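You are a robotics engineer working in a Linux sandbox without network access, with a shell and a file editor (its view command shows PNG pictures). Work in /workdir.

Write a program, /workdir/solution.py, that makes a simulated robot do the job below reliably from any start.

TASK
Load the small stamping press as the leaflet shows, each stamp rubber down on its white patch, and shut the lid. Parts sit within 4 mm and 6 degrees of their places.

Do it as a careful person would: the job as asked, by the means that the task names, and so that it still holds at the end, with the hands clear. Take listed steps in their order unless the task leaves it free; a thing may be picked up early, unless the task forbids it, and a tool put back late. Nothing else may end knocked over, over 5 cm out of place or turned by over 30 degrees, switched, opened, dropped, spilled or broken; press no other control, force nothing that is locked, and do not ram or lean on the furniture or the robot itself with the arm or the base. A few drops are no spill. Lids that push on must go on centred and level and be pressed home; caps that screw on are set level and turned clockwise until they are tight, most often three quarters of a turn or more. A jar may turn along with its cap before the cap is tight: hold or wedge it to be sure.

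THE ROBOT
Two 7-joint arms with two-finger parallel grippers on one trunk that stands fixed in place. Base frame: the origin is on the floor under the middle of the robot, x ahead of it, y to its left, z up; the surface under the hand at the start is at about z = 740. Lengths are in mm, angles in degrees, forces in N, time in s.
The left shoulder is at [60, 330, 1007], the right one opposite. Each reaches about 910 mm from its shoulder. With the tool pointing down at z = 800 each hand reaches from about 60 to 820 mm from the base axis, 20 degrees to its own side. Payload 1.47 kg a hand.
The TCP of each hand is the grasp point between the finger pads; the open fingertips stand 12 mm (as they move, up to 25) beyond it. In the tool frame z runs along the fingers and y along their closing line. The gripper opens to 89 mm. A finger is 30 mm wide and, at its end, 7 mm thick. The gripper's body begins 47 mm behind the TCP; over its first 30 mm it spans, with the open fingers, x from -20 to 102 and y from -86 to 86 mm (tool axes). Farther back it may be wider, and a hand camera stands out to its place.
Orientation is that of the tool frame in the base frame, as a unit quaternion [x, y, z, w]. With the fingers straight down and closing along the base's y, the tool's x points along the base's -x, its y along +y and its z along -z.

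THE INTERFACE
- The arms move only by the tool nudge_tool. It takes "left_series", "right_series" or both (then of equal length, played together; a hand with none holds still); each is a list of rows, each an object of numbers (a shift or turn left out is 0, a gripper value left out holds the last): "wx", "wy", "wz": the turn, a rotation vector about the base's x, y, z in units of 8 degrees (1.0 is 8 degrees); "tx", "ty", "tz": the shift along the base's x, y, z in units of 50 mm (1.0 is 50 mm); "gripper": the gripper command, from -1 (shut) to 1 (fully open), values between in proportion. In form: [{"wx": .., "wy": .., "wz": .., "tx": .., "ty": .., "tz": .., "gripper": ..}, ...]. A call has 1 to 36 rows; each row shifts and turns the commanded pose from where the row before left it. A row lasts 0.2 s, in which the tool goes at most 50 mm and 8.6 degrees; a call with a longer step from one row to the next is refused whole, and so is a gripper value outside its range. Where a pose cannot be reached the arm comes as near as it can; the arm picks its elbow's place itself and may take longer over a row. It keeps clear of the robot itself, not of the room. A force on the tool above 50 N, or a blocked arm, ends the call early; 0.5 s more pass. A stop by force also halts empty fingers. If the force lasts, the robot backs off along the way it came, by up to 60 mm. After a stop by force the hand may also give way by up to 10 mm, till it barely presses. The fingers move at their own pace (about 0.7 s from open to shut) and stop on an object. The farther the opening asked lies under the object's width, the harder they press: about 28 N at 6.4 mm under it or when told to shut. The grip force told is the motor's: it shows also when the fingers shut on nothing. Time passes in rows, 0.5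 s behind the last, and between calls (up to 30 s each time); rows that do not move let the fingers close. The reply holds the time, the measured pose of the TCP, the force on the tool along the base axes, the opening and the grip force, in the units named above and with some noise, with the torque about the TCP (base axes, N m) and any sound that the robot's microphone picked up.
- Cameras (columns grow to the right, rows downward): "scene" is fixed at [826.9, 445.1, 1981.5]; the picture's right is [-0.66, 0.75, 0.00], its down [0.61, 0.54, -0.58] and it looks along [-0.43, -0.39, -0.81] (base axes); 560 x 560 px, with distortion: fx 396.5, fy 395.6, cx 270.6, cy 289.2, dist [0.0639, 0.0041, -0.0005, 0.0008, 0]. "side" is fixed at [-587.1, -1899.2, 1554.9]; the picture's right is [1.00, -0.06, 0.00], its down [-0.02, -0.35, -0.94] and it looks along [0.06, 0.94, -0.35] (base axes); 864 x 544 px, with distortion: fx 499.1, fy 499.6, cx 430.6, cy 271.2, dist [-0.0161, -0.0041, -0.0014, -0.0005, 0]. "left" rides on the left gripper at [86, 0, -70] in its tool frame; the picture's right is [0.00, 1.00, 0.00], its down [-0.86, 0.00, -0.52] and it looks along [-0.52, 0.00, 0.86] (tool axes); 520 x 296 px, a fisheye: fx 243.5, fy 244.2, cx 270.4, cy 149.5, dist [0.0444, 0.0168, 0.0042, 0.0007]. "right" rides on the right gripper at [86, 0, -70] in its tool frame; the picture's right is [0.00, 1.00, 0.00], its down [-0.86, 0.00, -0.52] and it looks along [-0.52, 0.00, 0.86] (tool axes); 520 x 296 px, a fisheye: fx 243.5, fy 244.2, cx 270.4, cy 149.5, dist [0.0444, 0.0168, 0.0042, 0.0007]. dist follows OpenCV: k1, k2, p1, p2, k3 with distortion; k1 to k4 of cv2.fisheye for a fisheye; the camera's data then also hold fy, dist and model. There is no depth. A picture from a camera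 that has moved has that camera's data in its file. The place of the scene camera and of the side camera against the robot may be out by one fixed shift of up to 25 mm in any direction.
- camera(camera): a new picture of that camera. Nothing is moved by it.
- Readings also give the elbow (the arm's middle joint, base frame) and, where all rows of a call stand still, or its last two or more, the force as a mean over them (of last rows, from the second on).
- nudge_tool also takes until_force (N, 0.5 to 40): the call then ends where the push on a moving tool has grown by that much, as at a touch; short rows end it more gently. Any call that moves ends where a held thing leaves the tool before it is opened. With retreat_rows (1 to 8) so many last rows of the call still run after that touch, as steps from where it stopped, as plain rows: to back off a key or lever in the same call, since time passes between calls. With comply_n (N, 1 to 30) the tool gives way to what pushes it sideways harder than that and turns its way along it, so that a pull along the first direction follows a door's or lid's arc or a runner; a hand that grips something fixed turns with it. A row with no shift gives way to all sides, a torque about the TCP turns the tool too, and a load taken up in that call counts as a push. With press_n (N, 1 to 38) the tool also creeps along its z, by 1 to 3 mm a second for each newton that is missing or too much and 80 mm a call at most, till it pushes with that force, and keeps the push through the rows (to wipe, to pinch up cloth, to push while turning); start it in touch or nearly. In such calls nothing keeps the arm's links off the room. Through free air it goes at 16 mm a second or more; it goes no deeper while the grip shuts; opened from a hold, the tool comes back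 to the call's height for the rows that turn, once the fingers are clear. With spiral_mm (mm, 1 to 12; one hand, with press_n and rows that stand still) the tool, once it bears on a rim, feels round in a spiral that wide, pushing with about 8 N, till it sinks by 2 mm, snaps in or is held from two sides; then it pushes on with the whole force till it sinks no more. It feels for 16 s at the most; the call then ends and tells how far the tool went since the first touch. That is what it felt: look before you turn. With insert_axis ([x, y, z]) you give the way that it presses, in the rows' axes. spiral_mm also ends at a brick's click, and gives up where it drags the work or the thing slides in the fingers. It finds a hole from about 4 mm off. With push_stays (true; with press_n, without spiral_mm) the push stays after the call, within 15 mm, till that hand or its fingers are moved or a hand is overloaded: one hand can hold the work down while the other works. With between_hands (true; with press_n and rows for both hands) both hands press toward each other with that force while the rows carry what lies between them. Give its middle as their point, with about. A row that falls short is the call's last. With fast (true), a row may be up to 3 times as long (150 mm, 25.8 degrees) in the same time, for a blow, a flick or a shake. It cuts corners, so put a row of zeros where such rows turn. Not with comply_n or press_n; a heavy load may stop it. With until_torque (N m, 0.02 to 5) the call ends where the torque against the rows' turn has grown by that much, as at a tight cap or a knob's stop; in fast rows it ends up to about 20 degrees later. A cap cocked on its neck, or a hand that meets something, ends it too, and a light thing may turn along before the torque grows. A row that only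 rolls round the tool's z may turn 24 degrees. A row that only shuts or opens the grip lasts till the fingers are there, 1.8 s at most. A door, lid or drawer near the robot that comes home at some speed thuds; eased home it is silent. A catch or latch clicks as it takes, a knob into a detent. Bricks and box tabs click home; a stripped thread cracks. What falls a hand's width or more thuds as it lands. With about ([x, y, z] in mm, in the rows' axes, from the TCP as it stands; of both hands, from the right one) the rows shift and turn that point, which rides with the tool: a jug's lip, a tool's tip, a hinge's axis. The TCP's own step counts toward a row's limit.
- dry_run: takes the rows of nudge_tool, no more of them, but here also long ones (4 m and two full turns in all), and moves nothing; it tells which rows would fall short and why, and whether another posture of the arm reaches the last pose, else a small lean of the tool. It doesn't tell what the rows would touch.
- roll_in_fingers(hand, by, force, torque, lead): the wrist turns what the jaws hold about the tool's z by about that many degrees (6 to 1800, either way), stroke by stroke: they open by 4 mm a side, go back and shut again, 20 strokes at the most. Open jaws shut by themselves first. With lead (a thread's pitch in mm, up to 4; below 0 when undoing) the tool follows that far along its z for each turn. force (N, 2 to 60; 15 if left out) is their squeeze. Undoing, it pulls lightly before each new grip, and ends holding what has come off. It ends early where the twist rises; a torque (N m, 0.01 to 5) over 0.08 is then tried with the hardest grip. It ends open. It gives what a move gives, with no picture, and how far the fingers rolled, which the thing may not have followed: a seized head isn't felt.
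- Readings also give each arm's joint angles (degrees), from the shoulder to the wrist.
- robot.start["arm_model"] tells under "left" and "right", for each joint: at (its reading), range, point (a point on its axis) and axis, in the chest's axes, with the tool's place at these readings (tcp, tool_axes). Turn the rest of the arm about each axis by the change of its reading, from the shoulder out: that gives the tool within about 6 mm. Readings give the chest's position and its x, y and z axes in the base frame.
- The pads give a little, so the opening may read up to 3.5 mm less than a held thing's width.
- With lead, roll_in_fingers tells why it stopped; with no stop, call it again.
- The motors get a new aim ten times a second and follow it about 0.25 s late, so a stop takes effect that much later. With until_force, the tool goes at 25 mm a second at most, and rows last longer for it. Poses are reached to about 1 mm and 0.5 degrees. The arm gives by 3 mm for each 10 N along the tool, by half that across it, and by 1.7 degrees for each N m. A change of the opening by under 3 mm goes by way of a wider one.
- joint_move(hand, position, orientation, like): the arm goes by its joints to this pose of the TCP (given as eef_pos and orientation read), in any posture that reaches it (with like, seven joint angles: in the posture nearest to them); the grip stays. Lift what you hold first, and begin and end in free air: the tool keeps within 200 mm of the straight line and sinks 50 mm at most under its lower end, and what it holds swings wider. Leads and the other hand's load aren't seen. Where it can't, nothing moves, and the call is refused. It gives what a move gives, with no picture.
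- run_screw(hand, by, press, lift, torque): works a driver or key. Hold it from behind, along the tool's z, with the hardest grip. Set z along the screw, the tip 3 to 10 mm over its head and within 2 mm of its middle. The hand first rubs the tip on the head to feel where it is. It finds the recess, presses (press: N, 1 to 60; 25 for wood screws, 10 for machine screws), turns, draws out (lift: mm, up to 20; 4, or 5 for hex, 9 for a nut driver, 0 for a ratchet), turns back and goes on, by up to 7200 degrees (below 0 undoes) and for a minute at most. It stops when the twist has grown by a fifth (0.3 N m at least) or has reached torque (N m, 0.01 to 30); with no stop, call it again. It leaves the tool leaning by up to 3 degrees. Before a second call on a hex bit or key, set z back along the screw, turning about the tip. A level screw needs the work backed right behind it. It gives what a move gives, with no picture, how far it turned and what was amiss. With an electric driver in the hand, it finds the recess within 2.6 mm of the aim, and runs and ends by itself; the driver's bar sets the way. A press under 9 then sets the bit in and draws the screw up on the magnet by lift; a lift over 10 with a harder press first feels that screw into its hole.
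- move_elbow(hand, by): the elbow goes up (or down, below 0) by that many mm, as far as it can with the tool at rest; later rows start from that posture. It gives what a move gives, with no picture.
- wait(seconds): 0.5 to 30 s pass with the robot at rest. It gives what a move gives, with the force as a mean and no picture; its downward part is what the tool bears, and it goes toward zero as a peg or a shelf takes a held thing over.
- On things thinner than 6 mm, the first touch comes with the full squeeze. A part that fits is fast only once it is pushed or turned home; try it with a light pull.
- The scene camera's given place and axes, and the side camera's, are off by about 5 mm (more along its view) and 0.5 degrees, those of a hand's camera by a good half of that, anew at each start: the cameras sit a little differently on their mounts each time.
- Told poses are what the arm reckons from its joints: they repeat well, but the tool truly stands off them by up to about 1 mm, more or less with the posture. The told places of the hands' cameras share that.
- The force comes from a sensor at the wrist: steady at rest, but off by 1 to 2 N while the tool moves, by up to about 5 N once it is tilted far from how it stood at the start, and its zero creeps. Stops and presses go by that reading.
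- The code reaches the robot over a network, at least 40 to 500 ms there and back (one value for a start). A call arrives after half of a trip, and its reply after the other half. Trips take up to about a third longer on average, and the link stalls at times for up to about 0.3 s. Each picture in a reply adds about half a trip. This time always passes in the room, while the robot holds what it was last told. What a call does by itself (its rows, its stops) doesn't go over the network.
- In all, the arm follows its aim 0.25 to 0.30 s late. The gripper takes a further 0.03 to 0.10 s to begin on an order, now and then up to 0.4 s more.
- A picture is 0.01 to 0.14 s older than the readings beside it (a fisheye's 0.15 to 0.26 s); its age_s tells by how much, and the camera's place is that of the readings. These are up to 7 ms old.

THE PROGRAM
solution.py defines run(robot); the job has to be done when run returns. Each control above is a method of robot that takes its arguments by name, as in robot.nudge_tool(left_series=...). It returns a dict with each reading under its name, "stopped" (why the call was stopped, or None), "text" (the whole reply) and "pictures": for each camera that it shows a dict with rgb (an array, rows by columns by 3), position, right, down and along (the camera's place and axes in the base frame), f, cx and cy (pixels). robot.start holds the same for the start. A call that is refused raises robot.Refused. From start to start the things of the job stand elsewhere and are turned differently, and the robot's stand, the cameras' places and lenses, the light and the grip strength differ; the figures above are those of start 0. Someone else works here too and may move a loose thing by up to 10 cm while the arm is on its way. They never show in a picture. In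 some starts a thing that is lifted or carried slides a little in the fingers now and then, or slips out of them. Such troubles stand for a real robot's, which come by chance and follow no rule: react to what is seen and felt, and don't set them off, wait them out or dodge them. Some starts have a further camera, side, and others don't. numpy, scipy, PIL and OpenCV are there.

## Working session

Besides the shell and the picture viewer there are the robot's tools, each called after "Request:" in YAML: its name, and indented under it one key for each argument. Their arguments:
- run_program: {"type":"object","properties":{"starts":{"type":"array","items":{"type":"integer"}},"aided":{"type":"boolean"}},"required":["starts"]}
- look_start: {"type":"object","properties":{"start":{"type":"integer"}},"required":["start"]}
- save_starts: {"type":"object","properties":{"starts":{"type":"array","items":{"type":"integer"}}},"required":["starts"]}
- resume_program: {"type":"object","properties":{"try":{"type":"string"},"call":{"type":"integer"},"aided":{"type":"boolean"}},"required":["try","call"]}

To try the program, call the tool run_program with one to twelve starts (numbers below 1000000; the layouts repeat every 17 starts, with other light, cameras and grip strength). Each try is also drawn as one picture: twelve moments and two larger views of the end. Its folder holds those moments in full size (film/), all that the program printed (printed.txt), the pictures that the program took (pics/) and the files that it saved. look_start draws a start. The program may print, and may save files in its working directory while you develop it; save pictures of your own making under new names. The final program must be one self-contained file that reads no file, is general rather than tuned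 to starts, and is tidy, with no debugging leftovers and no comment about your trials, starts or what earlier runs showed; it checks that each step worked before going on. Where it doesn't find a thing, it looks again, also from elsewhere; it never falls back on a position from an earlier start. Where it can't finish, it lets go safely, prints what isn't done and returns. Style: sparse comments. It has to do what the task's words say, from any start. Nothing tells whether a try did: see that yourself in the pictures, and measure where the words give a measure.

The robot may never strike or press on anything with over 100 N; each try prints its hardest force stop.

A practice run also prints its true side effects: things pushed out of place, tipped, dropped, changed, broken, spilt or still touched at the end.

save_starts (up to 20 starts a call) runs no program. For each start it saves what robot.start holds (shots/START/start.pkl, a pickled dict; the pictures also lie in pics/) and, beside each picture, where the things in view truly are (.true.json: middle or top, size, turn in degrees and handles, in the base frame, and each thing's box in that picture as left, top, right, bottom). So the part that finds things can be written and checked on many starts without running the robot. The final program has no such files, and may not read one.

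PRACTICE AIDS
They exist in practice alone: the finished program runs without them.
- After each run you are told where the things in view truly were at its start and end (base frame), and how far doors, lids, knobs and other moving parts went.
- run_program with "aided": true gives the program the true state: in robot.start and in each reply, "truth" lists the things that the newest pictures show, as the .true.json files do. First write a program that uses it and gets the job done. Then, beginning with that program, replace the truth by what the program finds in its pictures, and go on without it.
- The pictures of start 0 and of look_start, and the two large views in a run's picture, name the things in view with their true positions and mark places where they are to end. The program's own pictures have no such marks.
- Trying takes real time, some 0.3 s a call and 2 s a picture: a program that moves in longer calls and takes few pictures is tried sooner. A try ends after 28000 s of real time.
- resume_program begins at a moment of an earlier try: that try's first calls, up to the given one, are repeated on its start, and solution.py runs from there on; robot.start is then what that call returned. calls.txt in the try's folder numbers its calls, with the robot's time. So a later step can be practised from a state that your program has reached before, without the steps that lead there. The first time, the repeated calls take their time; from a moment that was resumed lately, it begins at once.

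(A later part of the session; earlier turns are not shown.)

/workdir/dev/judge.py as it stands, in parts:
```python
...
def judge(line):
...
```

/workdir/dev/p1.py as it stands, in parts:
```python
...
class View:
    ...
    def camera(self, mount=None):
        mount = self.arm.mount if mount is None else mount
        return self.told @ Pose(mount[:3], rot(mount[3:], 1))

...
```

Request:
run_program:
  starts: [1000,1001,1002,1003,1004,1005,1006,1007,1008,1009,1010,1011]

```text
start 1000: the program ran to its end; ended at 1506 s after 750 calls; force stops 0; side effects: none; picture: runs/047_start1000/film.png
truly, at the start (base frame, mm): small stamping press middle [517.0, -57.0, 749.0], turned 106.0 degrees; daisy rubber stamp middle [695.0, 362.0, 752.0], turned 90.0 degrees; butterfly rubber stamp middle [695.0, 298.0, 752.0], turned 90.0 degrees; star rubber stamp middle [696.0, 234.0, 752.0], turned 90.0 degrees; leaf rubber stamp middle [628.0, 370.0, 752.0], turned 90.0 degrees; heart rubber stamp middle [627.0, 322.0, 752.0], turned 90.0 degrees; greeting rubber stamp middle [628.0, 248.0, 752.0], turned 90.0 degrees; teal magnet middle [432.0, 222.0, 744.0], turned 162.0 degrees; teal magnet middle [757.0, 316.0, 744.0], turned -126.0 degrees; teal magnet middle [552.0, 287.0, 752.0], turned -168.0 degrees; teal magnet middle [489.0, 284.0, 752.0], turned 50.0 degrees; lilac card panel middle [579.0, -277.0, 803.0], turned -90.0 degrees; magnetic grid sheet middle [578.0, -317.0, 820.0], turned -90.0 degrees; thick foam pad middle [578.0, -357.0, 820.0], turned 90.0 degrees; small press lid middle [464.0, 125.0, 760.0], turned to 178.0 degrees (shut 0.0, open 178.0); sheet holder middle [578.0, -317.0, 756.0], turned -90.0 degrees
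truly, at the end (base frame, mm): small stamping press middle [517.0, -56.0, 749.0], turned 106.0 degrees; daisy rubber stamp middle [507.0, -105.0, 754.0], turned -74.0 degrees; butterfly rubber stamp middle [479.0, -58.0, 754.0], turned -89.0 degrees; star rubber stamp middle [527.0, -44.0, 754.0], turned -74.0 degrees; leaf rubber stamp middle [565.0, -102.0, 754.0], turned -53.0 degrees; heart rubber stamp middle [556.0, -67.0, 754.0], turned -74.0 degrees; greeting rubber stamp middle [596.0, -52.0, 754.0], turned -73.0 degrees; teal magnet middle [565.0, 1.0, 753.0], turned -163.0 degrees; teal magnet middle [464.0, -122.0, 753.0], turned -74.0 degrees; teal magnet middle [479.0, -23.0, 753.0], turned -164.0 degrees; teal magnet middle [449.0, -69.0, 753.0], turned 106.0 degrees; lilac card panel middle [540.0, -72.0, 750.0], turned 106.0 degrees; magnetic grid sheet middle [519.0, -60.0, 749.0], turned 106.0 degrees; thick foam pad middle [517.0, -59.0, 746.0], turned 106.0 degrees; small press lid middle [518.0, -61.0, 761.0], turned to -0.2 degrees (shut 0.0, open 178.0); sheet holder middle [578.0, -317.0, 756.0], turned -90.0 degrees
truly, parts that move: small press lid turns from 0 (shut) to 178 (open) degrees: 178 at the start, -0.2 to 178 on the way, -0.2 at the end
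The press is loaded and shut.

start 1001: the program ran to its end; ended at 1165 s after 743 calls; force stops 0; side effects: none; picture: runs/047_start1001/film.png
truly, at the start (base frame, mm): small stamping press middle [562.0, -157.0, 749.0], turned 82.0 degrees; daisy rubber stamp middle [695.0, 262.0, 752.0], turned 90.0 degrees; butterfly rubber stamp middle [695.0, 198.0, 752.0], turned 90.0 degrees; star rubber stamp middle [696.0, 134.0, 752.0], turned 90.0 degrees; leaf rubber stamp middle [628.0, 270.0, 752.0], turned 90.0 degrees; heart rubber stamp middle [627.0, 222.0, 752.0], turned 90.0 degrees; greeting rubber stamp middle [628.0, 148.0, 752.0], turned 90.0 degrees; teal magnet middle [801.0, 213.0, 744.0], turned -4.0 degrees; teal magnet middle [538.0, 250.0, 752.0], turned -36.0 degrees; teal magnet middle [698.0, 320.0, 749.0], turned -60.0 degrees; teal magnet middle [467.0, 241.0, 746.0], turned -100.0 degrees; lilac card panel middle [596.0, -393.0, 803.0], turned -81.0 degrees; magnetic grid sheet middle [602.0, -433.0, 820.0], turned -81.0 degrees; thick foam pad middle [608.0, -472.0, 820.0], turned 99.0 degrees; small press lid middle [589.0, 31.0, 760.0], turned to 178.0 degrees (shut 0.0, open 178.0); stamp board middle [610.0, 200.0, 744.0], turned -90.0 degrees
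truly, at the end (base frame, mm): small stamping press middle [563.0, -156.0, 749.0], turned 82.0 degrees; daisy rubber stamp middle [534.0, -195.0, 754.0], turned -98.0 degrees; butterfly rubber stamp middle [528.0, -143.0, 754.0], turned -113.0 degrees; star rubber stamp middle [577.0, -147.0, 754.0], turned -98.0 degrees; leaf rubber stamp middle [587.0, -216.0, 754.0], turned -79.0 degrees; heart rubber stamp middle [594.0, -184.0, 754.0], turned -99.0 degrees; greeting rubber stamp middle [635.0, -185.0, 754.0], turned -98.0 degrees; teal magnet middle [542.0, -111.0, 753.0], turned -8.0 degrees; teal magnet middle [495.0, -137.0, 753.0], turned -99.0 degrees; teal magnet middle [486.0, -193.0, 753.0], turned -98.0 degrees; teal magnet middle [631.0, -124.0, 753.0], turned 172.0 degrees; lilac card panel middle [577.0, -180.0, 750.0], turned 82.0 degrees; magnetic grid sheet middle [562.0, -160.0, 749.0], turned 82.0 degrees; thick foam pad middle [562.0, -159.0, 746.0], turned 82.0 degrees; small press lid middle [562.0, -161.0, 761.0], turned to -0.2 degrees (shut 0.0, open 178.0); press leaflet middle [860.0, -81.0, 873.0], turned -93.0 degrees
truly, parts that move: small press lid turns from 0 (shut) to 178 (open) degrees: 178 at the start, -0.2 to 178 on the way, -0.2 at the end
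The press is loaded and shut.

start 1002: the program ran to its end; ended at 1154 s after 751 calls; force stops 0; side effects: none; picture: runs/047_start1002/film.png
truly, at the start (base frame, mm): small stamping press middle [448.0, -65.0, 749.0], turned 74.0 degrees; daisy rubber stamp middle [695.0, 312.0, 752.0], turned 90.0 degrees; butterfly rubber stamp middle [695.0, 248.0, 752.0], turned 90.0 degrees; star rubber stamp middle [696.0, 184.0, 752.0], turned 90.0 degrees; leaf rubber stamp middle [628.0, 320.0, 752.0], turned 90.0 degrees; heart rubber stamp middle [627.0, 272.0, 752.0], turned 90.0 degrees; greeting rubber stamp middle [628.0, 198.0, 752.0], turned 90.0 degrees; teal magnet middle [594.0, 246.0, 752.0], turned -94.0 degrees; teal magnet middle [645.0, -36.0, 744.0], turned -112.0 degrees; teal magnet middle [539.0, 395.0, 744.0], turned -12.0 degrees; teal magnet middle [637.0, 137.0, 749.0], turned -156.0 degrees; lilac card panel middle [620.0, -346.0, 803.0], turned -95.0 degrees; magnetic grid sheet middle [617.0, -386.0, 820.0], turned -95.0 degrees; thick foam pad middle [613.0, -426.0, 820.0], turned 85.0 degrees; small press lid middle [499.0, 117.0, 760.0], turned to 178.0 degrees (shut 0.0, open 178.0); stamp board middle [610.0, 250.0, 744.0], turned -90.0 degrees
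truly, at the end (base frame, mm): small stamping press middle [448.0, -65.0, 749.0], turned 74.0 degrees; daisy rubber stamp middle [413.0, -100.0, 754.0], turned -106.0 degrees; butterfly rubber stamp middle [415.0, -47.0, 754.0], turned -120.0 degrees; star rubber stamp middle [463.0, -58.0, 754.0], turned -106.0 degrees; leaf rubber stamp middle [466.0, -129.0, 754.0], turned -85.0 degrees; heart rubber stamp middle [475.0, -96.0, 754.0], turned -105.0 degrees; greeting rubber stamp middle [516.0, -103.0, 754.0], turned -105.0 degrees; teal magnet middle [368.0, -92.0, 753.0], turned -105.0 degrees; teal magnet middle [432.0, -17.0, 753.0], turned 165.0 degrees; teal magnet middle [383.0, -40.0, 753.0], turned 75.0 degrees; teal magnet middle [522.0, -42.0, 753.0], turned 165.0 degrees; lilac card panel middle [460.0, -90.0, 750.0], turned 74.0 degrees; magnetic grid sheet middle [446.0, -68.0, 749.0], turned 74.0 degrees; thick foam pad middle [447.0, -67.0, 746.0], turned 74.0 degrees; small press lid middle [447.0, -69.0, 761.0], turned to -0.2 degrees (shut 0.0, open 178.0); stamp board middle [610.0, 250.0, 744.0], turned -90.0 degrees
truly, parts that move: small press lid turns from 0 (shut) to 178 (open) degrees: 178 at the start, -0.2 to 178 on the way, -0.2 at the end
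The press is loaded and shut.

start 1003: the program ran to its end; ended at 970 s after 613 calls; force stops 0; side effects: none; picture: runs/047_start1003/film.png
truly, at the start (base frame, mm): small stamping press middle [484.0, 15.0, 749.0], turned 122.0 degrees; daisy rubber stamp middle [695.0, 362.0, 752.0], turned 90.0 degrees; butterfly rubber stamp middle [695.0, 298.0, 752.0], turned 90.0 degrees; star rubber stamp middle [696.0, 234.0, 752.0], turned 90.0 degrees; leaf rubber stamp middle [628.0, 370.0, 752.0], turned 90.0 degrees; heart rubber stamp middle [627.0, 322.0, 752.0], turned 90.0 degrees; greeting rubber stamp middle [628.0, 248.0, 752.0], turned 90.0 degrees; teal magnet middle [599.0, 461.0, 744.0], turned -16.0 degrees; teal magnet middle [710.0, 146.0, 744.0], turned -157.0 degrees; teal magnet middle [531.0, 410.0, 751.0], turned 55.0 degrees; teal magnet middle [775.0, 287.0, 744.0], turned -21.0 degrees; lilac card panel middle [619.0, -277.0, 803.0], turned -98.0 degrees; magnetic grid sheet middle [613.0, -316.0, 820.0], turned -98.0 degrees; thick foam pad middle [608.0, -356.0, 820.0], turned 82.0 degrees; small press lid middle [384.0, 176.0, 760.0], turned to 178.0 degrees (shut 0.0, open 178.0); sheet holder middle [613.0, -316.0, 756.0], turned -98.0 degrees
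truly, at the end (base frame, mm): small stamping press middle [484.0, 15.0, 749.0], turned 122.0 degrees; daisy rubber stamp middle [486.0, -35.0, 754.0], turned -57.0 degrees; butterfly rubber stamp middle [448.0, 2.0, 754.0], turned -73.0 degrees; star rubber stamp middle [490.0, 31.0, 754.0], turned -58.0 degrees; leaf rubber stamp middle [543.0, -16.0, 754.0], turned -37.0 degrees; heart rubber stamp middle [524.0, 15.0, 754.0], turned -58.0 degrees; greeting rubber stamp middle [558.0, 41.0, 754.0], turned -58.0 degrees; teal magnet middle [439.0, 37.0, 753.0], turned 32.0 degrees; teal magnet middle [421.0, -15.0, 753.0], turned -58.0 degrees; teal magnet middle [514.0, 84.0, 753.0], turned 32.0 degrees; teal magnet middle [450.0, -62.0, 753.0], turned -58.0 degrees; lilac card panel middle [510.0, 7.0, 750.0], turned 122.0 degrees; magnetic grid sheet middle [486.0, 12.0, 749.0], turned 122.0 degrees; thick foam pad middle [485.0, 12.0, 746.0], turned 122.0 degrees; small press lid middle [486.0, 11.0, 761.0], turned to -0.2 degrees (shut 0.0, open 178.0); stamp board middle [610.0, 300.0, 744.0], turned -90.0 degrees
truly, parts that move: small press lid turns from 0 (shut) to 178 (open) degrees: 178 at the start, -0.2 to 178 on the way, -0.2 at the end
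The press is loaded and shut.

start 1004: the program ran to its end; ended at 1094 s after 636 calls; force stops 0; side effects: none; picture: runs/047_start1004/film.png
truly, at the start (base frame, mm): small stamping press middle [651.0, 10.0, 749.0], turned 151.0 degrees; daisy rubber stamp middle [745.0, 362.0, 752.0], turned 90.0 degrees; butterfly rubber stamp middle [745.0, 298.0, 752.0], turned 90.0 degrees; star rubber stamp middle [747.0, 234.0, 752.0], turned 90.0 degrees; leaf rubber stamp middle [678.0, 370.0, 752.0], turned 90.0 degrees; heart rubber stamp middle [678.0, 322.0, 752.0], turned 90.0 degrees; greeting rubber stamp middle [678.0, 248.0, 752.0], turned 90.0 degrees; teal magnet middle [695.0, 438.0, 744.0], turned -176.0 degrees; teal magnet middle [804.0, 289.0, 744.0], turned 93.0 degrees; teal magnet middle [511.0, 317.0, 744.0], turned 170.0 degrees; teal magnet middle [562.0, 440.0, 744.0], turned -29.0 degrees; lilac card panel middle [636.0, -300.0, 803.0], turned -86.0 degrees; magnetic grid sheet middle [639.0, -340.0, 820.0], turned -86.0 degrees; thick foam pad middle [641.0, -380.0, 820.0], turned 94.0 degrees; small press lid middle [486.0, 103.0, 760.0], turned to 178.0 degrees (shut 0.0, open 178.0)
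truly, at the end (base frame, mm): small stamping press middle [652.0, 10.0, 749.0], turned 150.0 degrees; daisy rubber stamp middle [677.0, -32.0, 754.0], turned -29.0 degrees; butterfly rubber stamp middle [626.0, -19.0, 754.0], turned -45.0 degrees; star rubber stamp middle [649.0, 25.0, 754.0], turned -30.0 degrees; leaf rubber stamp middle [717.0, 13.0, 754.0], turned -9.0 degrees; heart rubber stamp middle [689.0, 28.0, 754.0], turned -30.0 degrees; greeting rubber stamp middle [705.0, 67.0, 754.0], turned -30.0 degrees; teal magnet middle [601.0, 6.0, 753.0], turned -119.0 degrees; teal magnet middle [610.0, -47.0, 753.0], turned 151.0 degrees; teal magnet middle [646.0, 86.0, 753.0], turned -119.0 degrees; teal magnet middle [657.0, -73.0, 753.0], turned -29.0 degrees; lilac card panel middle [679.0, 15.0, 750.0], turned 151.0 degrees; magnetic grid sheet middle [654.0, 7.0, 749.0], turned 150.0 degrees; thick foam pad middle [654.0, 8.0, 746.0], turned 150.0 degrees; small press lid middle [656.0, 7.0, 761.0], turned to -0.2 degrees (shut 0.0, open 178.0); press leaflet middle [905.0, 15.0, 873.0], turned -90.0 degrees
truly, parts that move: small press lid turns from 0 (shut) to 178 (open) degrees: 178 at the start, -0.2 to 178 on the way, -0.2 at the end
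The press is loaded and shut.

start 1005: the program ran to its end; ended at 1298 s after 746 calls; force stops 0; side effects: none; picture: runs/047_start1005/film.png
truly, at the start (base frame, mm): small stamping press middle [616.0, -41.0, 749.0], turned 89.0 degrees; daisy rubber stamp middle [695.0, 362.0, 752.0], turned 90.0 degrees; butterfly rubber stamp middle [695.0, 298.0, 752.0], turned 90.0 degrees; star rubber stamp middle [696.0, 234.0, 752.0], turned 90.0 degrees; leaf rubber stamp middle [628.0, 370.0, 752.0], turned 90.0 degrees; heart rubber stamp middle [627.0, 322.0, 752.0], turned 90.0 degrees; greeting rubber stamp middle [628.0, 248.0, 752.0], turned 90.0 degrees; teal magnet middle [712.0, 426.0, 744.0], turned -147.0 degrees; teal magnet middle [764.0, 394.0, 744.0], turned 95.0 degrees; teal magnet middle [779.0, 452.0, 744.0], turned -35.0 degrees; teal magnet middle [459.0, 56.0, 744.0], turned 54.0 degrees; lilac card panel middle [601.0, -278.0, 803.0], turned -108.0 degrees; magnetic grid sheet middle [589.0, -317.0, 820.0], turned -108.0 degrees; thick foam pad middle [577.0, -355.0, 820.0], turned 72.0 degrees; stamp board middle [610.0, 300.0, 744.0], turned -90.0 degrees; small press lid middle [619.0, 148.0, 760.0], turned to 178.0 degrees (shut 0.0, open 178.0)
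truly, at the end (base frame, mm): small stamping press middle [615.0, -41.0, 749.0], turned 90.0 degrees; daisy rubber stamp middle [591.0, -84.0, 754.0], turned -90.0 degrees; butterfly rubber stamp middle [578.0, -33.0, 754.0], turned -104.0 degrees; star rubber stamp middle [626.0, -33.0, 754.0], turned -90.0 degrees; leaf rubber stamp middle [647.0, -98.0, 754.0], turned -68.0 degrees; heart rubber stamp middle [648.0, -64.0, 754.0], turned -90.0 degrees; greeting rubber stamp middle [690.0, -61.0, 754.0], turned -90.0 degrees; teal magnet middle [545.0, -90.0, 753.0], turned -90.0 degrees; teal magnet middle [545.0, -34.0, 753.0], turned 91.0 degrees; teal magnet middle [586.0, 1.0, 753.0], turned 1.0 degrees; teal magnet middle [677.0, 0.0, 753.0], turned 1.0 degrees; lilac card panel middle [633.0, -63.0, 750.0], turned 90.0 degrees; magnetic grid sheet middle [614.0, -45.0, 749.0], turned 90.0 degrees; thick foam pad middle [614.0, -45.0, 746.0], turned 90.0 degrees; small press lid middle [615.0, -46.0, 761.0], turned to -0.2 degrees (shut 0.0, open 178.0); press leaflet middle [850.0, 46.0, 873.0], turned -90.0 degrees
truly, parts that move: small press lid turns from 0 (shut) to 178 (open) degrees: 178 at the start, -0.2 to 178 on the way, -0.2 at the end
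The press is loaded and shut.

start 1006: the program ran to its end; ended at 1266 s after 658 calls; force stops 0; side effects: none; picture: runs/047_start1006/film.png
truly, at the start (base frame, mm): small stamping press middle [501.0, -25.0, 749.0], turned 129.0 degrees; daisy rubber stamp middle [695.0, 362.0, 752.0], turned 90.0 degrees; butterfly rubber stamp middle [695.0, 298.0, 752.0], turned 90.0 degrees; star rubber stamp middle [697.0, 234.0, 752.0], turned 90.0 degrees; leaf rubber stamp middle [628.0, 370.0, 752.0], turned 90.0 degrees; heart rubber stamp middle [628.0, 322.0, 752.0], turned 90.0 degrees; greeting rubber stamp middle [628.0, 248.0, 752.0], turned 90.0 degrees; teal magnet middle [472.0, 434.0, 744.0], turned 150.0 degrees; teal magnet middle [580.0, 421.0, 744.0], turned -23.0 degrees; teal magnet middle [698.0, 106.0, 744.0], turned -117.0 degrees; teal magnet middle [438.0, 375.0, 744.0], turned -105.0 degrees; lilac card panel middle [581.0, -286.0, 803.0], turned -93.0 degrees; magnetic grid sheet middle [579.0, -326.0, 820.0], turned -93.0 degrees; thick foam pad middle [577.0, -366.0, 820.0], turned 87.0 degrees; stamp board middle [610.0, 300.0, 744.0], turned -90.0 degrees; small press lid middle [382.0, 122.0, 760.0], turned to 178.0 degrees (shut 0.0, open 178.0)
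truly, at the end (base frame, mm): small stamping press middle [501.0, -25.0, 749.0], turned 129.0 degrees; daisy rubber stamp middle [510.0, -74.0, 754.0], turned -50.0 degrees; butterfly rubber stamp middle [467.0, -41.0, 754.0], turned -66.0 degrees; star rubber stamp middle [504.0, -9.0, 754.0], turned -50.0 degrees; leaf rubber stamp middle [564.0, -47.0, 754.0], turned -30.0 degrees; heart rubber stamp middle [542.0, -21.0, 754.0], turned -50.0 degrees; greeting rubber stamp middle [572.0, 8.0, 754.0], turned -50.0 degrees; teal magnet middle [478.0, -106.0, 753.0], turned 130.0 degrees; teal magnet middle [523.0, 46.0, 753.0], turned 40.0 degrees; teal magnet middle [453.0, -10.0, 753.0], turned -141.0 degrees; teal magnet middle [442.0, -63.0, 753.0], turned -50.0 degrees; lilac card panel middle [529.0, -31.0, 750.0], turned 129.0 degrees; magnetic grid sheet middle [503.0, -28.0, 749.0], turned 129.0 degrees; thick foam pad middle [503.0, -28.0, 746.0], turned 129.0 degrees; small press lid middle [504.0, -29.0, 761.0], turned to -0.2 degrees (shut 0.0, open 178.0); sheet holder middle [579.0, -326.0, 756.0], turned -93.0 degrees
truly, parts that move: small press lid turns from 0 (shut) to 178 (open) degrees: 178 at the start, -0.2 to 178 on the way, -0.2 at the end
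The press is loaded and shut.

start 1007: the program ran to its end; ended at 921 s after 592 calls; force stops 0; side effects: none; picture: runs/047_start1007/film.png
truly, at the start (base frame, mm): small stamping press middle [579.0, -95.0, 749.0], turned 160.0 degrees; daisy rubber stamp middle [745.0, 262.0, 752.0], turned 90.0 degrees; butterfly rubber stamp middle [745.0, 198.0, 752.0], turned 90.0 degrees; star rubber stamp middle [746.0, 134.0, 752.0], turned 90.0 degrees; leaf rubber stamp middle [678.0, 270.0, 752.0], turned 90.0 degrees; heart rubber stamp middle [677.0, 222.0, 752.0], turned 90.0 degrees; greeting rubber stamp middle [678.0, 148.0, 752.0], turned 90.0 degrees; teal magnet middle [490.0, 216.0, 744.0], turned -36.0 degrees; teal magnet middle [818.0, 175.0, 744.0], turned -98.0 degrees; teal magnet middle [596.0, 347.0, 744.0], turned -79.0 degrees; teal magnet middle [520.0, 339.0, 744.0], turned -15.0 degrees; lilac card panel middle [698.0, -392.0, 803.0], turned -96.0 degrees; magnetic grid sheet middle [693.0, -432.0, 820.0], turned -96.0 degrees; thick foam pad middle [689.0, -472.0, 820.0], turned 84.0 degrees; small press lid middle [400.0, -31.0, 760.0], turned to 178.0 degrees (shut 0.0, open 178.0); stamp board middle [660.0, 200.0, 744.0], turned -90.0 degrees
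truly, at the end (base frame, mm): small stamping press middle [579.0, -95.0, 749.0], turned 160.0 degrees; daisy rubber stamp middle [611.0, -134.0, 754.0], turned -19.0 degrees; butterfly rubber stamp middle [560.0, -127.0, 754.0], turned -34.0 degrees; star rubber stamp middle [574.0, -81.0, 754.0], turned -19.0 degrees; leaf rubber stamp middle [644.0, -83.0, 754.0], turned 1.0 degrees; heart rubber stamp middle [611.0, -71.0, 754.0], turned -19.0 degrees; greeting rubber stamp middle [624.0, -30.0, 754.0], turned -19.0 degrees; teal magnet middle [599.0, -176.0, 753.0], turned -20.0 degrees; teal magnet middle [548.0, -159.0, 753.0], turned 160.0 degrees; teal magnet middle [561.0, -21.0, 753.0], turned -110.0 degrees; teal magnet middle [530.0, -108.0, 753.0], turned 71.0 degrees; lilac card panel middle [605.0, -86.0, 750.0], turned 160.0 degrees; magnetic grid sheet middle [582.0, -96.0, 749.0], turned 160.0 degrees; thick foam pad middle [581.0, -97.0, 746.0], turned 160.0 degrees; small press lid middle [583.0, -97.0, 761.0], turned to -0.2 degrees (shut 0.0, open 178.0); press leaflet middle [911.0, -90.0, 873.0], turned -88.0 degrees
truly, parts that move: small press lid turns from 0 (shut) to 178 (open) degrees: 178 at the start, -0.2 to 178 on the way, -0.2 at the end
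The press is loaded and shut.

start 1008: the program ran to its end; ended at 301 s after 180 calls; force stops 0; side effects: none; picture: runs/047_start1008/film.png
truly, at the start (base frame, mm): small stamping press middle [678.0, -73.0, 749.0], turned -90.0 degrees; daisy rubber stamp middle [745.0, 262.0, 752.0], turned 90.0 degrees; butterfly rubber stamp middle [745.0, 198.0, 752.0], turned 90.0 degrees; star rubber stamp middle [746.0, 134.0, 752.0], turned 90.0 degrees; leaf rubber stamp middle [678.0, 270.0, 752.0], turned 90.0 degrees; heart rubber stamp middle [677.0, 222.0, 752.0], turned 90.0 degrees; greeting rubber stamp middle [678.0, 148.0, 752.0], turned 90.0 degrees; teal magnet middle [707.0, 355.0, 744.0], turned -148.0 degrees; teal magnet middle [523.0, 306.0, 744.0], turned -122.0 degrees; teal magnet middle [800.0, 170.0, 746.0], turned -96.0 degrees; teal magnet middle [552.0, 90.0, 751.0], turned 95.0 degrees; lilac card panel middle [639.0, -412.0, 803.0], turned -78.0 degrees; magnetic grid sheet middle [648.0, -451.0, 820.0], turned -78.0 degrees; thick foam pad middle [657.0, -490.0, 820.0], turned 102.0 degrees; stamp board middle [660.0, 200.0, 744.0], turned -90.0 degrees; small press lid middle [678.0, -262.0, 760.0], turned to 178.0 degrees (shut 0.0, open 178.0)
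truly, at the end (base frame, mm): small stamping press middle [678.0, -73.0, 749.0], turned -90.0 degrees; daisy rubber stamp middle [745.0, 262.0, 752.0], turned 90.0 degrees; butterfly rubber stamp middle [745.0, 198.0, 752.0], turned 90.0 degrees; star rubber stamp middle [746.0, 134.0, 752.0], turned 90.0 degrees; leaf rubber stamp middle [678.0, 270.0, 752.0], turned 90.0 degrees; heart rubber stamp middle [677.0, 222.0, 752.0], turned 90.0 degrees; greeting rubber stamp middle [678.0, 148.0, 752.0], turned 90.0 degrees; teal magnet middle [707.0, 355.0, 744.0], turned -148.0 degrees; teal magnet middle [523.0, 306.0, 744.0], turned -122.0 degrees; teal magnet middle [800.0, 170.0, 746.0], turned -96.0 degrees; teal magnet middle [552.0, 90.0, 751.0], turned 95.0 degrees; lilac card panel middle [662.0, -53.0, 750.0], turned -90.0 degrees; magnetic grid sheet middle [678.0, -68.0, 749.0], turned -90.0 degrees; thick foam pad middle [678.0, -69.0, 746.0], turned -90.0 degrees; small press lid middle [678.0, -262.0, 760.0], turned to 178.0 degrees (shut 0.0, open 178.0); press leaflet middle [905.0, -85.0, 873.0], turned -90.0 degrees
truly, parts that move: small press lid turns from 0 (shut) to 178 (open) degrees: 178 at the start, 178 to 178 on the way, 178 at the end
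Not done: card, magnets, stamps, shutting the lid (the card did not come down in the well).

start 1009: the program ran to its end; ended at 1035 s after 580 calls; force stops 0; side effects: none; picture: runs/047_start1009/film.png
truly, at the start (base frame, mm): small stamping press middle [550.0, -2.0, 749.0], turned 92.0 degrees; daisy rubber stamp middle [745.0, 412.0, 752.0], turned 90.0 degrees; butterfly rubber stamp middle [745.0, 348.0, 752.0], turned 90.0 degrees; star rubber stamp middle [746.0, 284.0, 752.0], turned 90.0 degrees; leaf rubber stamp middle [678.0, 420.0, 752.0], turned 90.0 degrees; heart rubber stamp middle [677.0, 372.0, 752.0], turned 90.0 degrees; greeting rubber stamp middle [678.0, 298.0, 752.0], turned 90.0 degrees; teal magnet middle [619.0, 321.0, 752.0], turned -139.0 degrees; teal magnet middle [681.0, 517.0, 744.0], turned -50.0 degrees; teal magnet middle [581.0, 487.0, 744.0], turned 111.0 degrees; teal magnet middle [699.0, 100.0, 744.0], turned 105.0 degrees; lilac card panel middle [611.0, -245.0, 803.0], turned -67.0 degrees; magnetic grid sheet middle [627.0, -282.0, 820.0], turned -67.0 degrees; thick foam pad middle [642.0, -319.0, 820.0], turned 113.0 degrees; stamp board middle [660.0, 350.0, 744.0], turned -90.0 degrees; small press lid middle [544.0, 188.0, 760.0], turned to 178.0 degrees (shut 0.0, open 178.0)
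truly, at the end (base frame, mm): small stamping press middle [550.0, -2.0, 749.0], turned 92.0 degrees; daisy rubber stamp middle [527.0, -46.0, 754.0], turned -88.0 degrees; butterfly rubber stamp middle [511.0, 4.0, 754.0], turned -102.0 degrees; star rubber stamp middle [562.0, 8.0, 754.0], turned -87.0 degrees; leaf rubber stamp middle [585.0, -57.0, 754.0], turned -66.0 degrees; heart rubber stamp middle [584.0, -23.0, 754.0], turned -87.0 degrees; greeting rubber stamp middle [626.0, -18.0, 754.0], turned -87.0 degrees; teal magnet middle [521.0, 40.0, 753.0], turned -177.0 degrees; teal magnet middle [611.0, 43.0, 753.0], turned 3.0 degrees; teal magnet middle [482.0, -52.0, 753.0], turned 93.0 degrees; teal magnet middle [480.0, 2.0, 753.0], turned 93.0 degrees; lilac card panel middle [568.0, -22.0, 750.0], turned 92.0 degrees; magnetic grid sheet middle [549.0, -5.0, 749.0], turned 92.0 degrees; thick foam pad middle [549.0, -5.0, 746.0], turned 92.0 degrees; small press lid middle [550.0, -7.0, 761.0], turned to -0.2 degrees (shut 0.0, open 178.0); sheet holder middle [626.0, -282.0, 756.0], turned -67.0 degrees
truly, parts that move: small press lid turns from 0 (shut) to 178 (open) degrees: 178 at the start, -0.2 to 178 on the way, -0.2 at the end
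The press is loaded and shut.

start 1010: the program ran to its end; ended at 1268 s after 665 calls; force stops 0; side effects: none; picture: runs/047_start1010/film.png
truly, at the start (base frame, mm): small stamping press middle [608.0, -35.0, 749.0], turned 171.0 degrees; daisy rubber stamp middle [695.0, 412.0, 752.0], turned 90.0 degrees; butterfly rubber stamp middle [695.0, 348.0, 752.0], turned 90.0 degrees; star rubber stamp middle [697.0, 284.0, 752.0], turned 90.0 degrees; leaf rubber stamp middle [628.0, 420.0, 752.0], turned 90.0 degrees; heart rubber stamp middle [628.0, 372.0, 752.0], turned 90.0 degrees; greeting rubber stamp middle [628.0, 298.0, 752.0], turned 90.0 degrees; teal magnet middle [525.0, 260.0, 752.0], turned -170.0 degrees; teal magnet middle [384.0, 363.0, 744.0], turned -1.0 degrees; teal magnet middle [450.0, 225.0, 744.0], turned 91.0 degrees; teal magnet middle [452.0, 85.0, 744.0], turned 56.0 degrees; lilac card panel middle [598.0, -253.0, 803.0], turned -77.0 degrees; magnetic grid sheet middle [606.0, -292.0, 820.0], turned -77.0 degrees; thick foam pad middle [615.0, -331.0, 820.0], turned 103.0 degrees; small press lid middle [421.0, -5.0, 760.0], turned to 178.0 degrees (shut 0.0, open 178.0); sheet holder middle [606.0, -292.0, 756.0], turned -77.0 degrees
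truly, at the end (base frame, mm): small stamping press middle [608.0, -35.0, 749.0], turned 171.0 degrees; daisy rubber stamp middle [647.0, -66.0, 754.0], turned -7.0 degrees; butterfly rubber stamp middle [594.0, -71.0, 754.0], turned -23.0 degrees; star rubber stamp middle [601.0, -21.0, 754.0], turned -8.0 degrees; leaf rubber stamp middle [670.0, -11.0, 754.0], turned 13.0 degrees; heart rubber stamp middle [635.0, -3.0, 754.0], turned -7.0 degrees; greeting rubber stamp middle [638.0, 38.0, 754.0], turned -8.0 degrees; teal magnet middle [642.0, -110.0, 753.0], turned 171.0 degrees; teal magnet middle [562.0, -57.0, 753.0], turned 82.0 degrees; teal magnet middle [591.0, -103.0, 753.0], turned 172.0 degrees; teal magnet middle [576.0, 33.0, 753.0], turned 82.0 degrees; lilac card panel middle [632.0, -20.0, 750.0], turned 171.0 degrees; magnetic grid sheet middle [611.0, -36.0, 749.0], turned 171.0 degrees; thick foam pad middle [610.0, -36.0, 746.0], turned 171.0 degrees; small press lid middle [612.0, -36.0, 761.0], turned to -0.2 degrees (shut 0.0, open 178.0); press leaflet middle [860.0, 78.0, 873.0], turned -89.0 degrees
truly, parts that move: small press lid turns from 0 (shut) to 178 (open) degrees: 178 at the start, -0.2 to 178 on the way, -0.2 at the end
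The press is loaded and shut.

start 1011: the program ran to its end; ended at 1078 s after 630 calls; force stops 0; side effects: none; picture: runs/047_start1011/film.png
truly, at the start (base frame, mm): small stamping press middle [524.0, -30.0, 749.0], turned 114.0 degrees; daisy rubber stamp middle [695.0, 362.0, 752.0], turned 90.0 degrees; butterfly rubber stamp middle [695.0, 298.0, 752.0], turned 90.0 degrees; star rubber stamp middle [696.0, 234.0, 752.0], turned 90.0 degrees; leaf rubber stamp middle [628.0, 370.0, 752.0], turned 90.0 degrees; heart rubber stamp middle [627.0, 322.0, 752.0], turned 90.0 degrees; greeting rubber stamp middle [628.0, 248.0, 752.0], turned 90.0 degrees; teal magnet middle [761.0, 440.0, 744.0], turned 138.0 degrees; teal magnet middle [723.0, 46.0, 744.0], turned -56.0 degrees; teal magnet middle [721.0, 110.0, 744.0], turned 83.0 degrees; teal magnet middle [678.0, 143.0, 744.0], turned 109.0 degrees; lilac card panel middle [578.0, -309.0, 803.0], turned -95.0 degrees; magnetic grid sheet middle [574.0, -349.0, 820.0], turned -95.0 degrees; thick foam pad middle [570.0, -389.0, 820.0], turned 85.0 degrees; small press lid middle [446.0, 143.0, 760.0], turned to 178.0 degrees (shut 0.0, open 178.0); stamp board middle [610.0, 300.0, 744.0], turned -90.0 degrees
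truly, at the end (base frame, mm): small stamping press middle [524.0, -30.0, 749.0], turned 114.0 degrees; daisy rubber stamp middle [519.0, -79.0, 754.0], turned -66.0 degrees; butterfly rubber stamp middle [487.0, -37.0, 754.0], turned -81.0 degrees; star rubber stamp middle [532.0, -16.0, 754.0], turned -66.0 degrees; leaf rubber stamp middle [579.0, -68.0, 754.0], turned -46.0 degrees; heart rubber stamp middle [564.0, -36.0, 754.0], turned -65.0 degrees; greeting rubber stamp middle [601.0, -17.0, 754.0], turned -66.0 degrees; teal magnet middle [565.0, 33.0, 753.0], turned -156.0 degrees; teal magnet middle [482.0, -3.0, 753.0], turned 24.0 degrees; teal magnet middle [480.0, -101.0, 753.0], turned 114.0 degrees; teal magnet middle [458.0, -51.0, 753.0], turned 114.0 degrees; lilac card panel middle [549.0, -43.0, 750.0], turned 114.0 degrees; magnetic grid sheet middle [525.0, -34.0, 749.0], turned 114.0 degrees; thick foam pad middle [527.0, -34.0, 746.0], turned 114.0 degrees; small press lid middle [526.0, -35.0, 761.0], turned to -0.2 degrees (shut 0.0, open 178.0); press leaflet middle [855.0, 15.0, 873.0], turned -90.0 degrees
truly, parts that move: small press lid turns from 0 (shut) to 178 (open) degrees: 178 at the start, -0.3 to 178 on the way, -0.2 at the end
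The press is loaded and shut.
```

```bash
cd /workdir && cat > dev/j2.py <<'E'
"""rows: start; press; daisy; butterfly; star; leaf; heart; greeting; 4 magnets; card; grid; pad  (x y yaw each)"""
import sys; sys.path.insert(0,'dev'); from judge import *
N=['small stamping press','daisy','butterfly','star','leaf','heart','greeting']+['teal']*4+['lilac','grid','foam']; Zs=[749]+[754]*6+[753]*4+[750,749,746]
for l in sys.stdin:
    f=l.strip().split(';')
    if len(f)>2: print(f[0],judge('; '.join(f'{n} middle [{v.split()[0]}, {v.split()[1]}, {z}], turned {v.split()[2]}' for n,z,v in zip(N,Zs,f[1:]))))
E
python3 dev/j2.py <<'E'
1000;517 -56 106;507 -105 -74;479 -58 -89;527 -44 -74;565 -102 -53;556 -67 -74;596 -52 -73;565 1 -163;464 -122 -74;479 -23 -164;449 -69 106;540 -72 106;519 -60 106;517 -59 106
1001;563 -156 82;534 -195 -98;528 -143 -113;577 -147 -98;587 -216 -79;594 -184 -99;635 -185 -98;542 -111 -8;495 -137 -99;486 -193 -98;631 -124 172;577 -180 82;562 -160 82;562 -159 82
1002;448 -65 74;413 -100 -106;415 -47 -120;463 -58 -106;466 -129 -85;475 -96 -105;516 -103 -105;368 -92 -105;432 -17 165;383 -40 75;522 -42 165;460 -90 74;446 -68 74;447 -67 74
1003;484 15 122;486 -35 -57;448 2 -73;490 31 -58;543 -16 -37;524 15 -58;558 41 -58;439 37 32;421 -15 -58;514 84 32;450 -62 -58;510 7 122;486 12 122;485 12 122
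1004;652 10 150.4;677 -32 -29;626 -19 -45;649 25 -30;717 13 -9;689 28 -30;705 67 -30;601 6 -119;610 -47 151;646 86 -119;657 -73 -29;679 15 151;654 7 150;654 8 150
1005;615 -41 90;591 -84 -90;578 -33 -104;626 -33 -90;647 -98 -68;648 -64 -90;690 -61 -90;545 -90 -90;545 -34 91;586 1 1;677 0 1;633 -63 90;614 -45 90;614 -45 90
1006;501 -25 129;510 -74 -50;467 -41 -66;504 -9 -50;564 -47 -30;542 -21 -50;572 8 -50;478 -106 130;523 46 40;453 -10 -141;442 -63 -50;529 -31 129;503 -28 129;503 -28 129
1007;579 -95 160;611 -134 -19;560 -127 -34;574 -81 -19;644 -83 1;611 -71 -19;624 -30 -19;599 -176 -20;548 -159 160;561 -21 -110;530 -108 71;605 -86 160;582 -96 160;581 -97 160
1009;550 -2 92;527 -46 -88;511 4 -102;562 8 -87;585 -57 -66;584 -23 -87;626 -18 -87;521 40 -177;611 43 3;482 -52 93;480 2 93;568 -22 92;549 -5 92;549 -5 92
1010;608 -35 171;647 -66 -7;594 -71 -23;601 -21 -8;670 -11 13;635 -3 -7;638 38 -8;642 -110 171;562 -57 82;591 -103 172;576 33 82;632 -20 171;611 -36 171;610 -36 171
1011;524 -30 114;519 -79 -66;487 -37 -81;532 -16 -66;579 -68 -46;564 -36 -65;601 -17 -66;565 33 -156;482 -3 24;480 -101 114;458 -51 114;549 -43 114;525 -34 114;527 -34 114
E
tail -18 runs/047_start1008/calls.txt
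```

```text
1000 fo1.0 gr1.2 li0.4 te1.3 te1.3 te0.8 te1.1 st1.0 bu0.7 da1.7 gr1.6 le0.9 he1.1  worst 1.7 mm 1 deg
1001 fo0.7 gr0.7 li0.9 te2.1 te2.1 te0.2 te0.4 st1.1 bu0.8 da1.3 gr1.1 le1.9 he1.1  worst 2.1 mm 1 deg
1002 fo1.4 gr1.1 li0.9 te0.7 te1.4 te1.6 te2.1 st1.1 bu0.7 da0.4 gr1.6 le1.1 he0.2  worst 2.1 mm 1 deg
1003 fo0.9 gr0.1 li1.0 te0.7 te0.5 te1.1 te1.5 st1.0 bu0.2 da0.4 gr2.1 le0.9 he1.3  worst 2.1 mm 1 deg
1004 fo1.1 gr1.6 li0.6 te2.3 te1.6 te1.9 te1.3 st1.2 bu0.8 da0.8 gr1.5 le1.9 he1.0  worst 2.3 mm 1 deg
1005 fo1.1 gr1.1 li0.5 te1.8 te1.1 te2.1 te1.1 st2.5 bu0.3 da0.5 gr1.5 le1.9 he1.4  worst 2.5 mm 2 deg
1006 fo0.3 gr0.3 li0.8 te1.0 te0.8 te0.9 te1.2 st0.8 bu1.3 da0.7 gr0.4 le1.2 he0.3  worst 1.3 mm 1 deg
1007 fo1.5 gr0.3 li0.7 te1.0 te1.8 te2.0 te0.8 st1.4 bu1.2 da1.3 gr0.8 le0.5 he1.0  worst 2.0 mm 1 deg
1009 fo1.2 gr1.2 li1.1 te0.7 te1.3 te1.6 te1.4 st0.5 bu1.6 da0.2 gr1.1 le1.0 he1.1  worst 1.6 mm 2 deg
1010 fo1.5 gr0.6 li0.6 te2.2 te1.6 te2.0 te1.1 st0.7 bu0.5 da0.1 gr1.2 le0.9 he1.7  worst 2.2 mm 2 deg
1011 fo1.8 gr0.9 li0.7 te0.5 te0.2 te0.5 te0.6 st0.4 bu1.0 da0.6 gr0.7 le1.0 he0.7  worst 1.8 mm 1 deg
163 271.0 s nudge_tool
164 271.9 s nudge_tool
165 273.8 s joint_move
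166 275.0 s joint_move
167 276.0 s wait
168 276.1 s camera
169 277.4 s nudge_tool
170 278.2 s nudge_tool
171 279.0 s nudge_tool
172 279.9 s nudge_tool
173 283.2 s nudge_tool
174 284.9 s nudge_tool
175 289.9 s nudge_tool
176 292.5 s nudge_tool
177 296.1 s nudge_tool
178 297.2 s nudge_tool
179 298.2 s nudge_tool
180 301.4 s nudge_tool
```

View /workdir/runs/047_start1008/film.png

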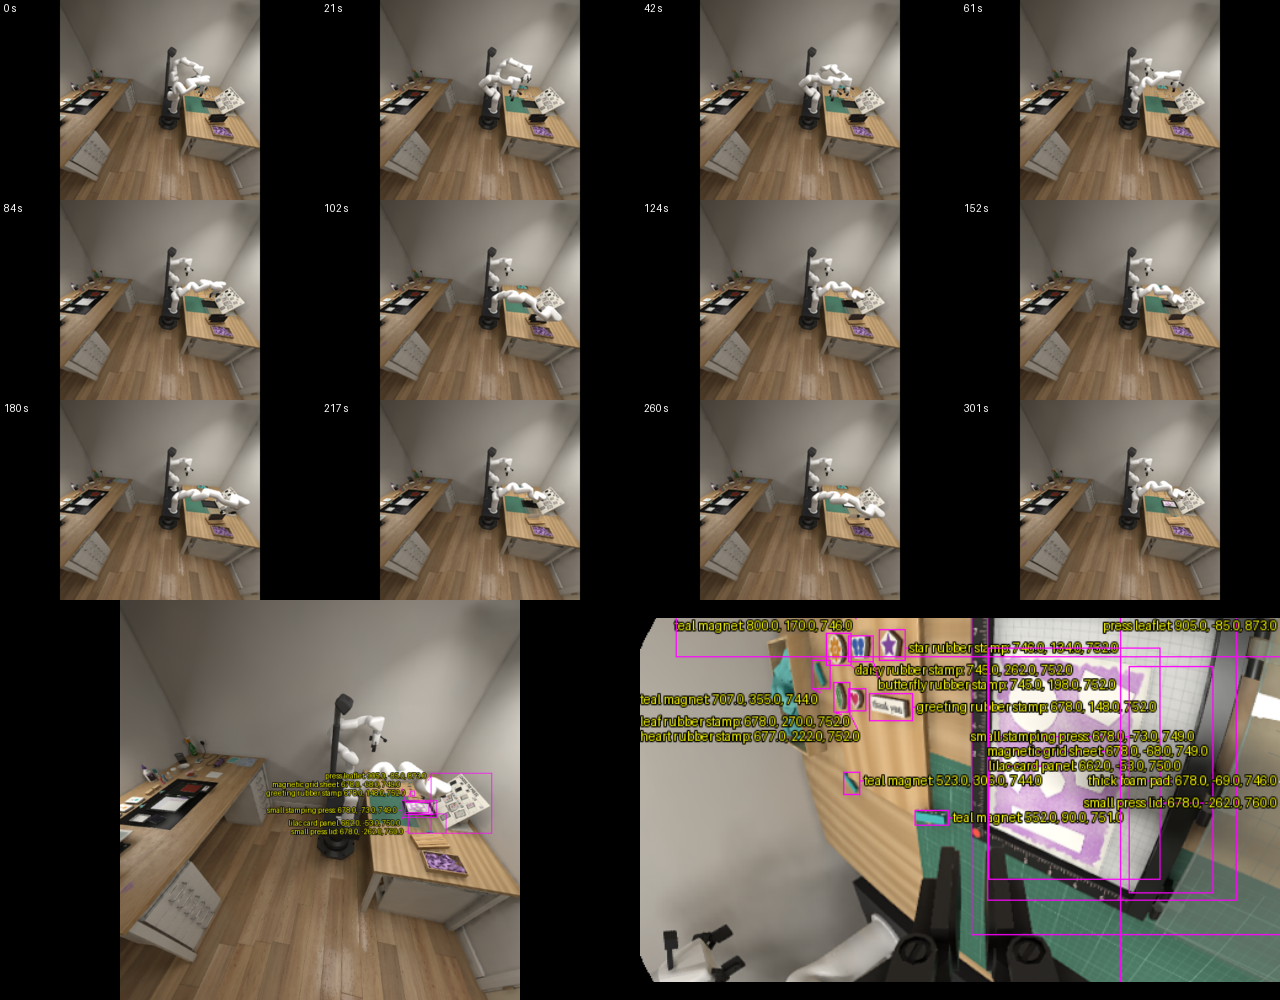

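```bash
cd /workdir && cat > solution.py <<'E'
import numpy as np
def run(robot):
    s=robot.start; print(s['text'][:700])
    def show(r):
        T=[(t['centre'],t['tilt']) for t in robot.camera(camera='right').get('truth',[]) if 'lilac' in t['name'] and 'size' in t]
        print(r['right_eef_pos'],r['right_ft_force'],r['right_opening'],r['stopped'],T)
    show(s)
    for i in range(8):
        show(robot.nudge_tool(right_series=[{'tz':-0.016}]*3))
E
```

```text
(no output)
```

Request:
resume_program:
  try: "047_start1008"
  call: 176
  aided: true

```text
start 1008: the program ran to its end; ended at 303 s after 17 calls; force stops 0; side effects: wp card is still touched; picture: runs/048_start1008/film.png
truly, at the start (base frame, mm): small stamping press middle [678.0, -73.0, 749.0], turned -90.0 degrees; daisy rubber stamp middle [745.0, 262.0, 752.0], turned 90.0 degrees; butterfly rubber stamp middle [745.0, 198.0, 752.0], turned 90.0 degrees; star rubber stamp middle [746.0, 134.0, 752.0], turned 90.0 degrees; leaf rubber stamp middle [678.0, 270.0, 752.0], turned 90.0 degrees; heart rubber stamp middle [677.0, 222.0, 752.0], turned 90.0 degrees; greeting rubber stamp middle [678.0, 148.0, 752.0], turned 90.0 degrees; teal magnet middle [707.0, 355.0, 744.0], turned -148.0 degrees; teal magnet middle [523.0, 306.0, 744.0], turned -122.0 degrees; teal magnet middle [800.0, 170.0, 746.0], turned -96.0 degrees; teal magnet middle [552.0, 90.0, 751.0], turned 95.0 degrees; lilac card panel middle [639.0, -412.0, 803.0], turned -78.0 degrees; magnetic grid sheet middle [648.0, -451.0, 820.0], turned -78.0 degrees; thick foam pad middle [657.0, -490.0, 820.0], turned 102.0 degrees; stamp board middle [660.0, 200.0, 744.0], turned -90.0 degrees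; small press lid middle [678.0, -262.0, 760.0], turned to 178.0 degrees (shut 0.0, open 178.0)
truly, at the end (base frame, mm): small stamping press middle [678.0, -73.0, 749.0], turned -90.0 degrees; daisy rubber stamp middle [745.0, 262.0, 752.0], turned 90.0 degrees; butterfly rubber stamp middle [745.0, 198.0, 752.0], turned 90.0 degrees; star rubber stamp middle [746.0, 134.0, 752.0], turned 90.0 degrees; leaf rubber stamp middle [678.0, 270.0, 752.0], turned 90.0 degrees; heart rubber stamp middle [677.0, 222.0, 752.0], turned 90.0 degrees; greeting rubber stamp middle [678.0, 148.0, 752.0], turned 90.0 degrees; teal magnet middle [707.0, 355.0, 744.0], turned -148.0 degrees; teal magnet middle [523.0, 306.0, 744.0], turned -122.0 degrees; teal magnet middle [800.0, 170.0, 746.0], turned -96.0 degrees; teal magnet middle [552.0, 90.0, 751.0], turned 95.0 degrees; lilac card panel middle [663.0, -41.0, 783.0], turned -89.0 degrees; magnetic grid sheet middle [678.0, -68.0, 749.0], turned -90.0 degrees; thick foam pad middle [678.0, -69.0, 746.0], turned -90.0 degrees; small press lid middle [678.0, -262.0, 760.0], turned to 178.0 degrees (shut 0.0, open 178.0); press leaflet middle [905.0, -85.0, 873.0], turned -90.0 degrees
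truly, parts that move: small press lid turns from 0 (shut) to 178 (open) degrees: 178 at the start, 178 to 178 on the way, 178 at the end
t: 292.5
left_eef_pos: [260.1, 389.7, 1079.8]
left_orientation: [1.0, 0.0, 0.0, 0.0]
left_ft_force: [0.2, 0.0, -0.3]
left_torque: [0.01, 0.02, -0.01]
left_opening: 88.8
left_gripper_force: 0.2
left_joint angles: [-15.6, -53.2, -0.6, 139.0, -0.4, 94.2, -15.9]
left_elbow: [-136.0, 276.0, 1224.9]
right_eef_pos: [664.4, -97.3, 849.5]
right_orientation: [0.939, 0.003, -0.003, -0.343]
right_ft_force: [0.2, -1.0, 0.2]
right_torque: [0.07, -0.04, -0.01]
right_opening: 1.1
right_gripper_force: 17.0
right_joint angles: [9.8, 38.7, 0.1, 88.9, 49.4, 56.7, -20.3]
right_elbow: [280.9, -292.0, 1203.1]
right joints allow a turn about the tool's z of: [200.0, -210.0]
chest position: [0.0, -0.1, 1007.1]
chest
[664.4, -97.3, 849.5] [0.2, -1.0, 0.2] 1.1 None [([662.0, -47.0, 793.0], 48)]
[664.6, -96.8, 847.4] [0.5, -1.2, 0.7] 1.1 None [([662.0, -45.0, 792.0], 46)]
[664.9, -97.6, 844.4] [0.3, -1.2, 0.7] 1.6 None [([663.0, -45.0, 790.0], 44)]
[665.0, -96.6, 842.6] [0.6, -1.4, 0.6] 1.6 None [([663.0, -43.0, 789.0], 43)]
[664.3, -97.3, 840.3] [0.5, -1.6, 1.3] 1.6 None [([662.0, -43.0, 788.0], 41)]
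[664.6, -97.1, 837.5] [0.5, -1.3, 1.1] 1.9 None [([663.0, -41.0, 786.0], 39)]
[664.9, -97.3, 836.1] [0.5, -1.1, 1.2] 1.9 None [([663.0, -41.0, 786.0], 38)]
[664.8, -98.0, 833.5] [-0.9, -2.9, 2.3] 1.9 None [([663.0, -41.0, 784.0], 37)]
[664.9, -99.2, 831.5] [-1.4, -3.7, 2.7] 1.9 None [([663.0, -41.0, 783.0], 36)]
```

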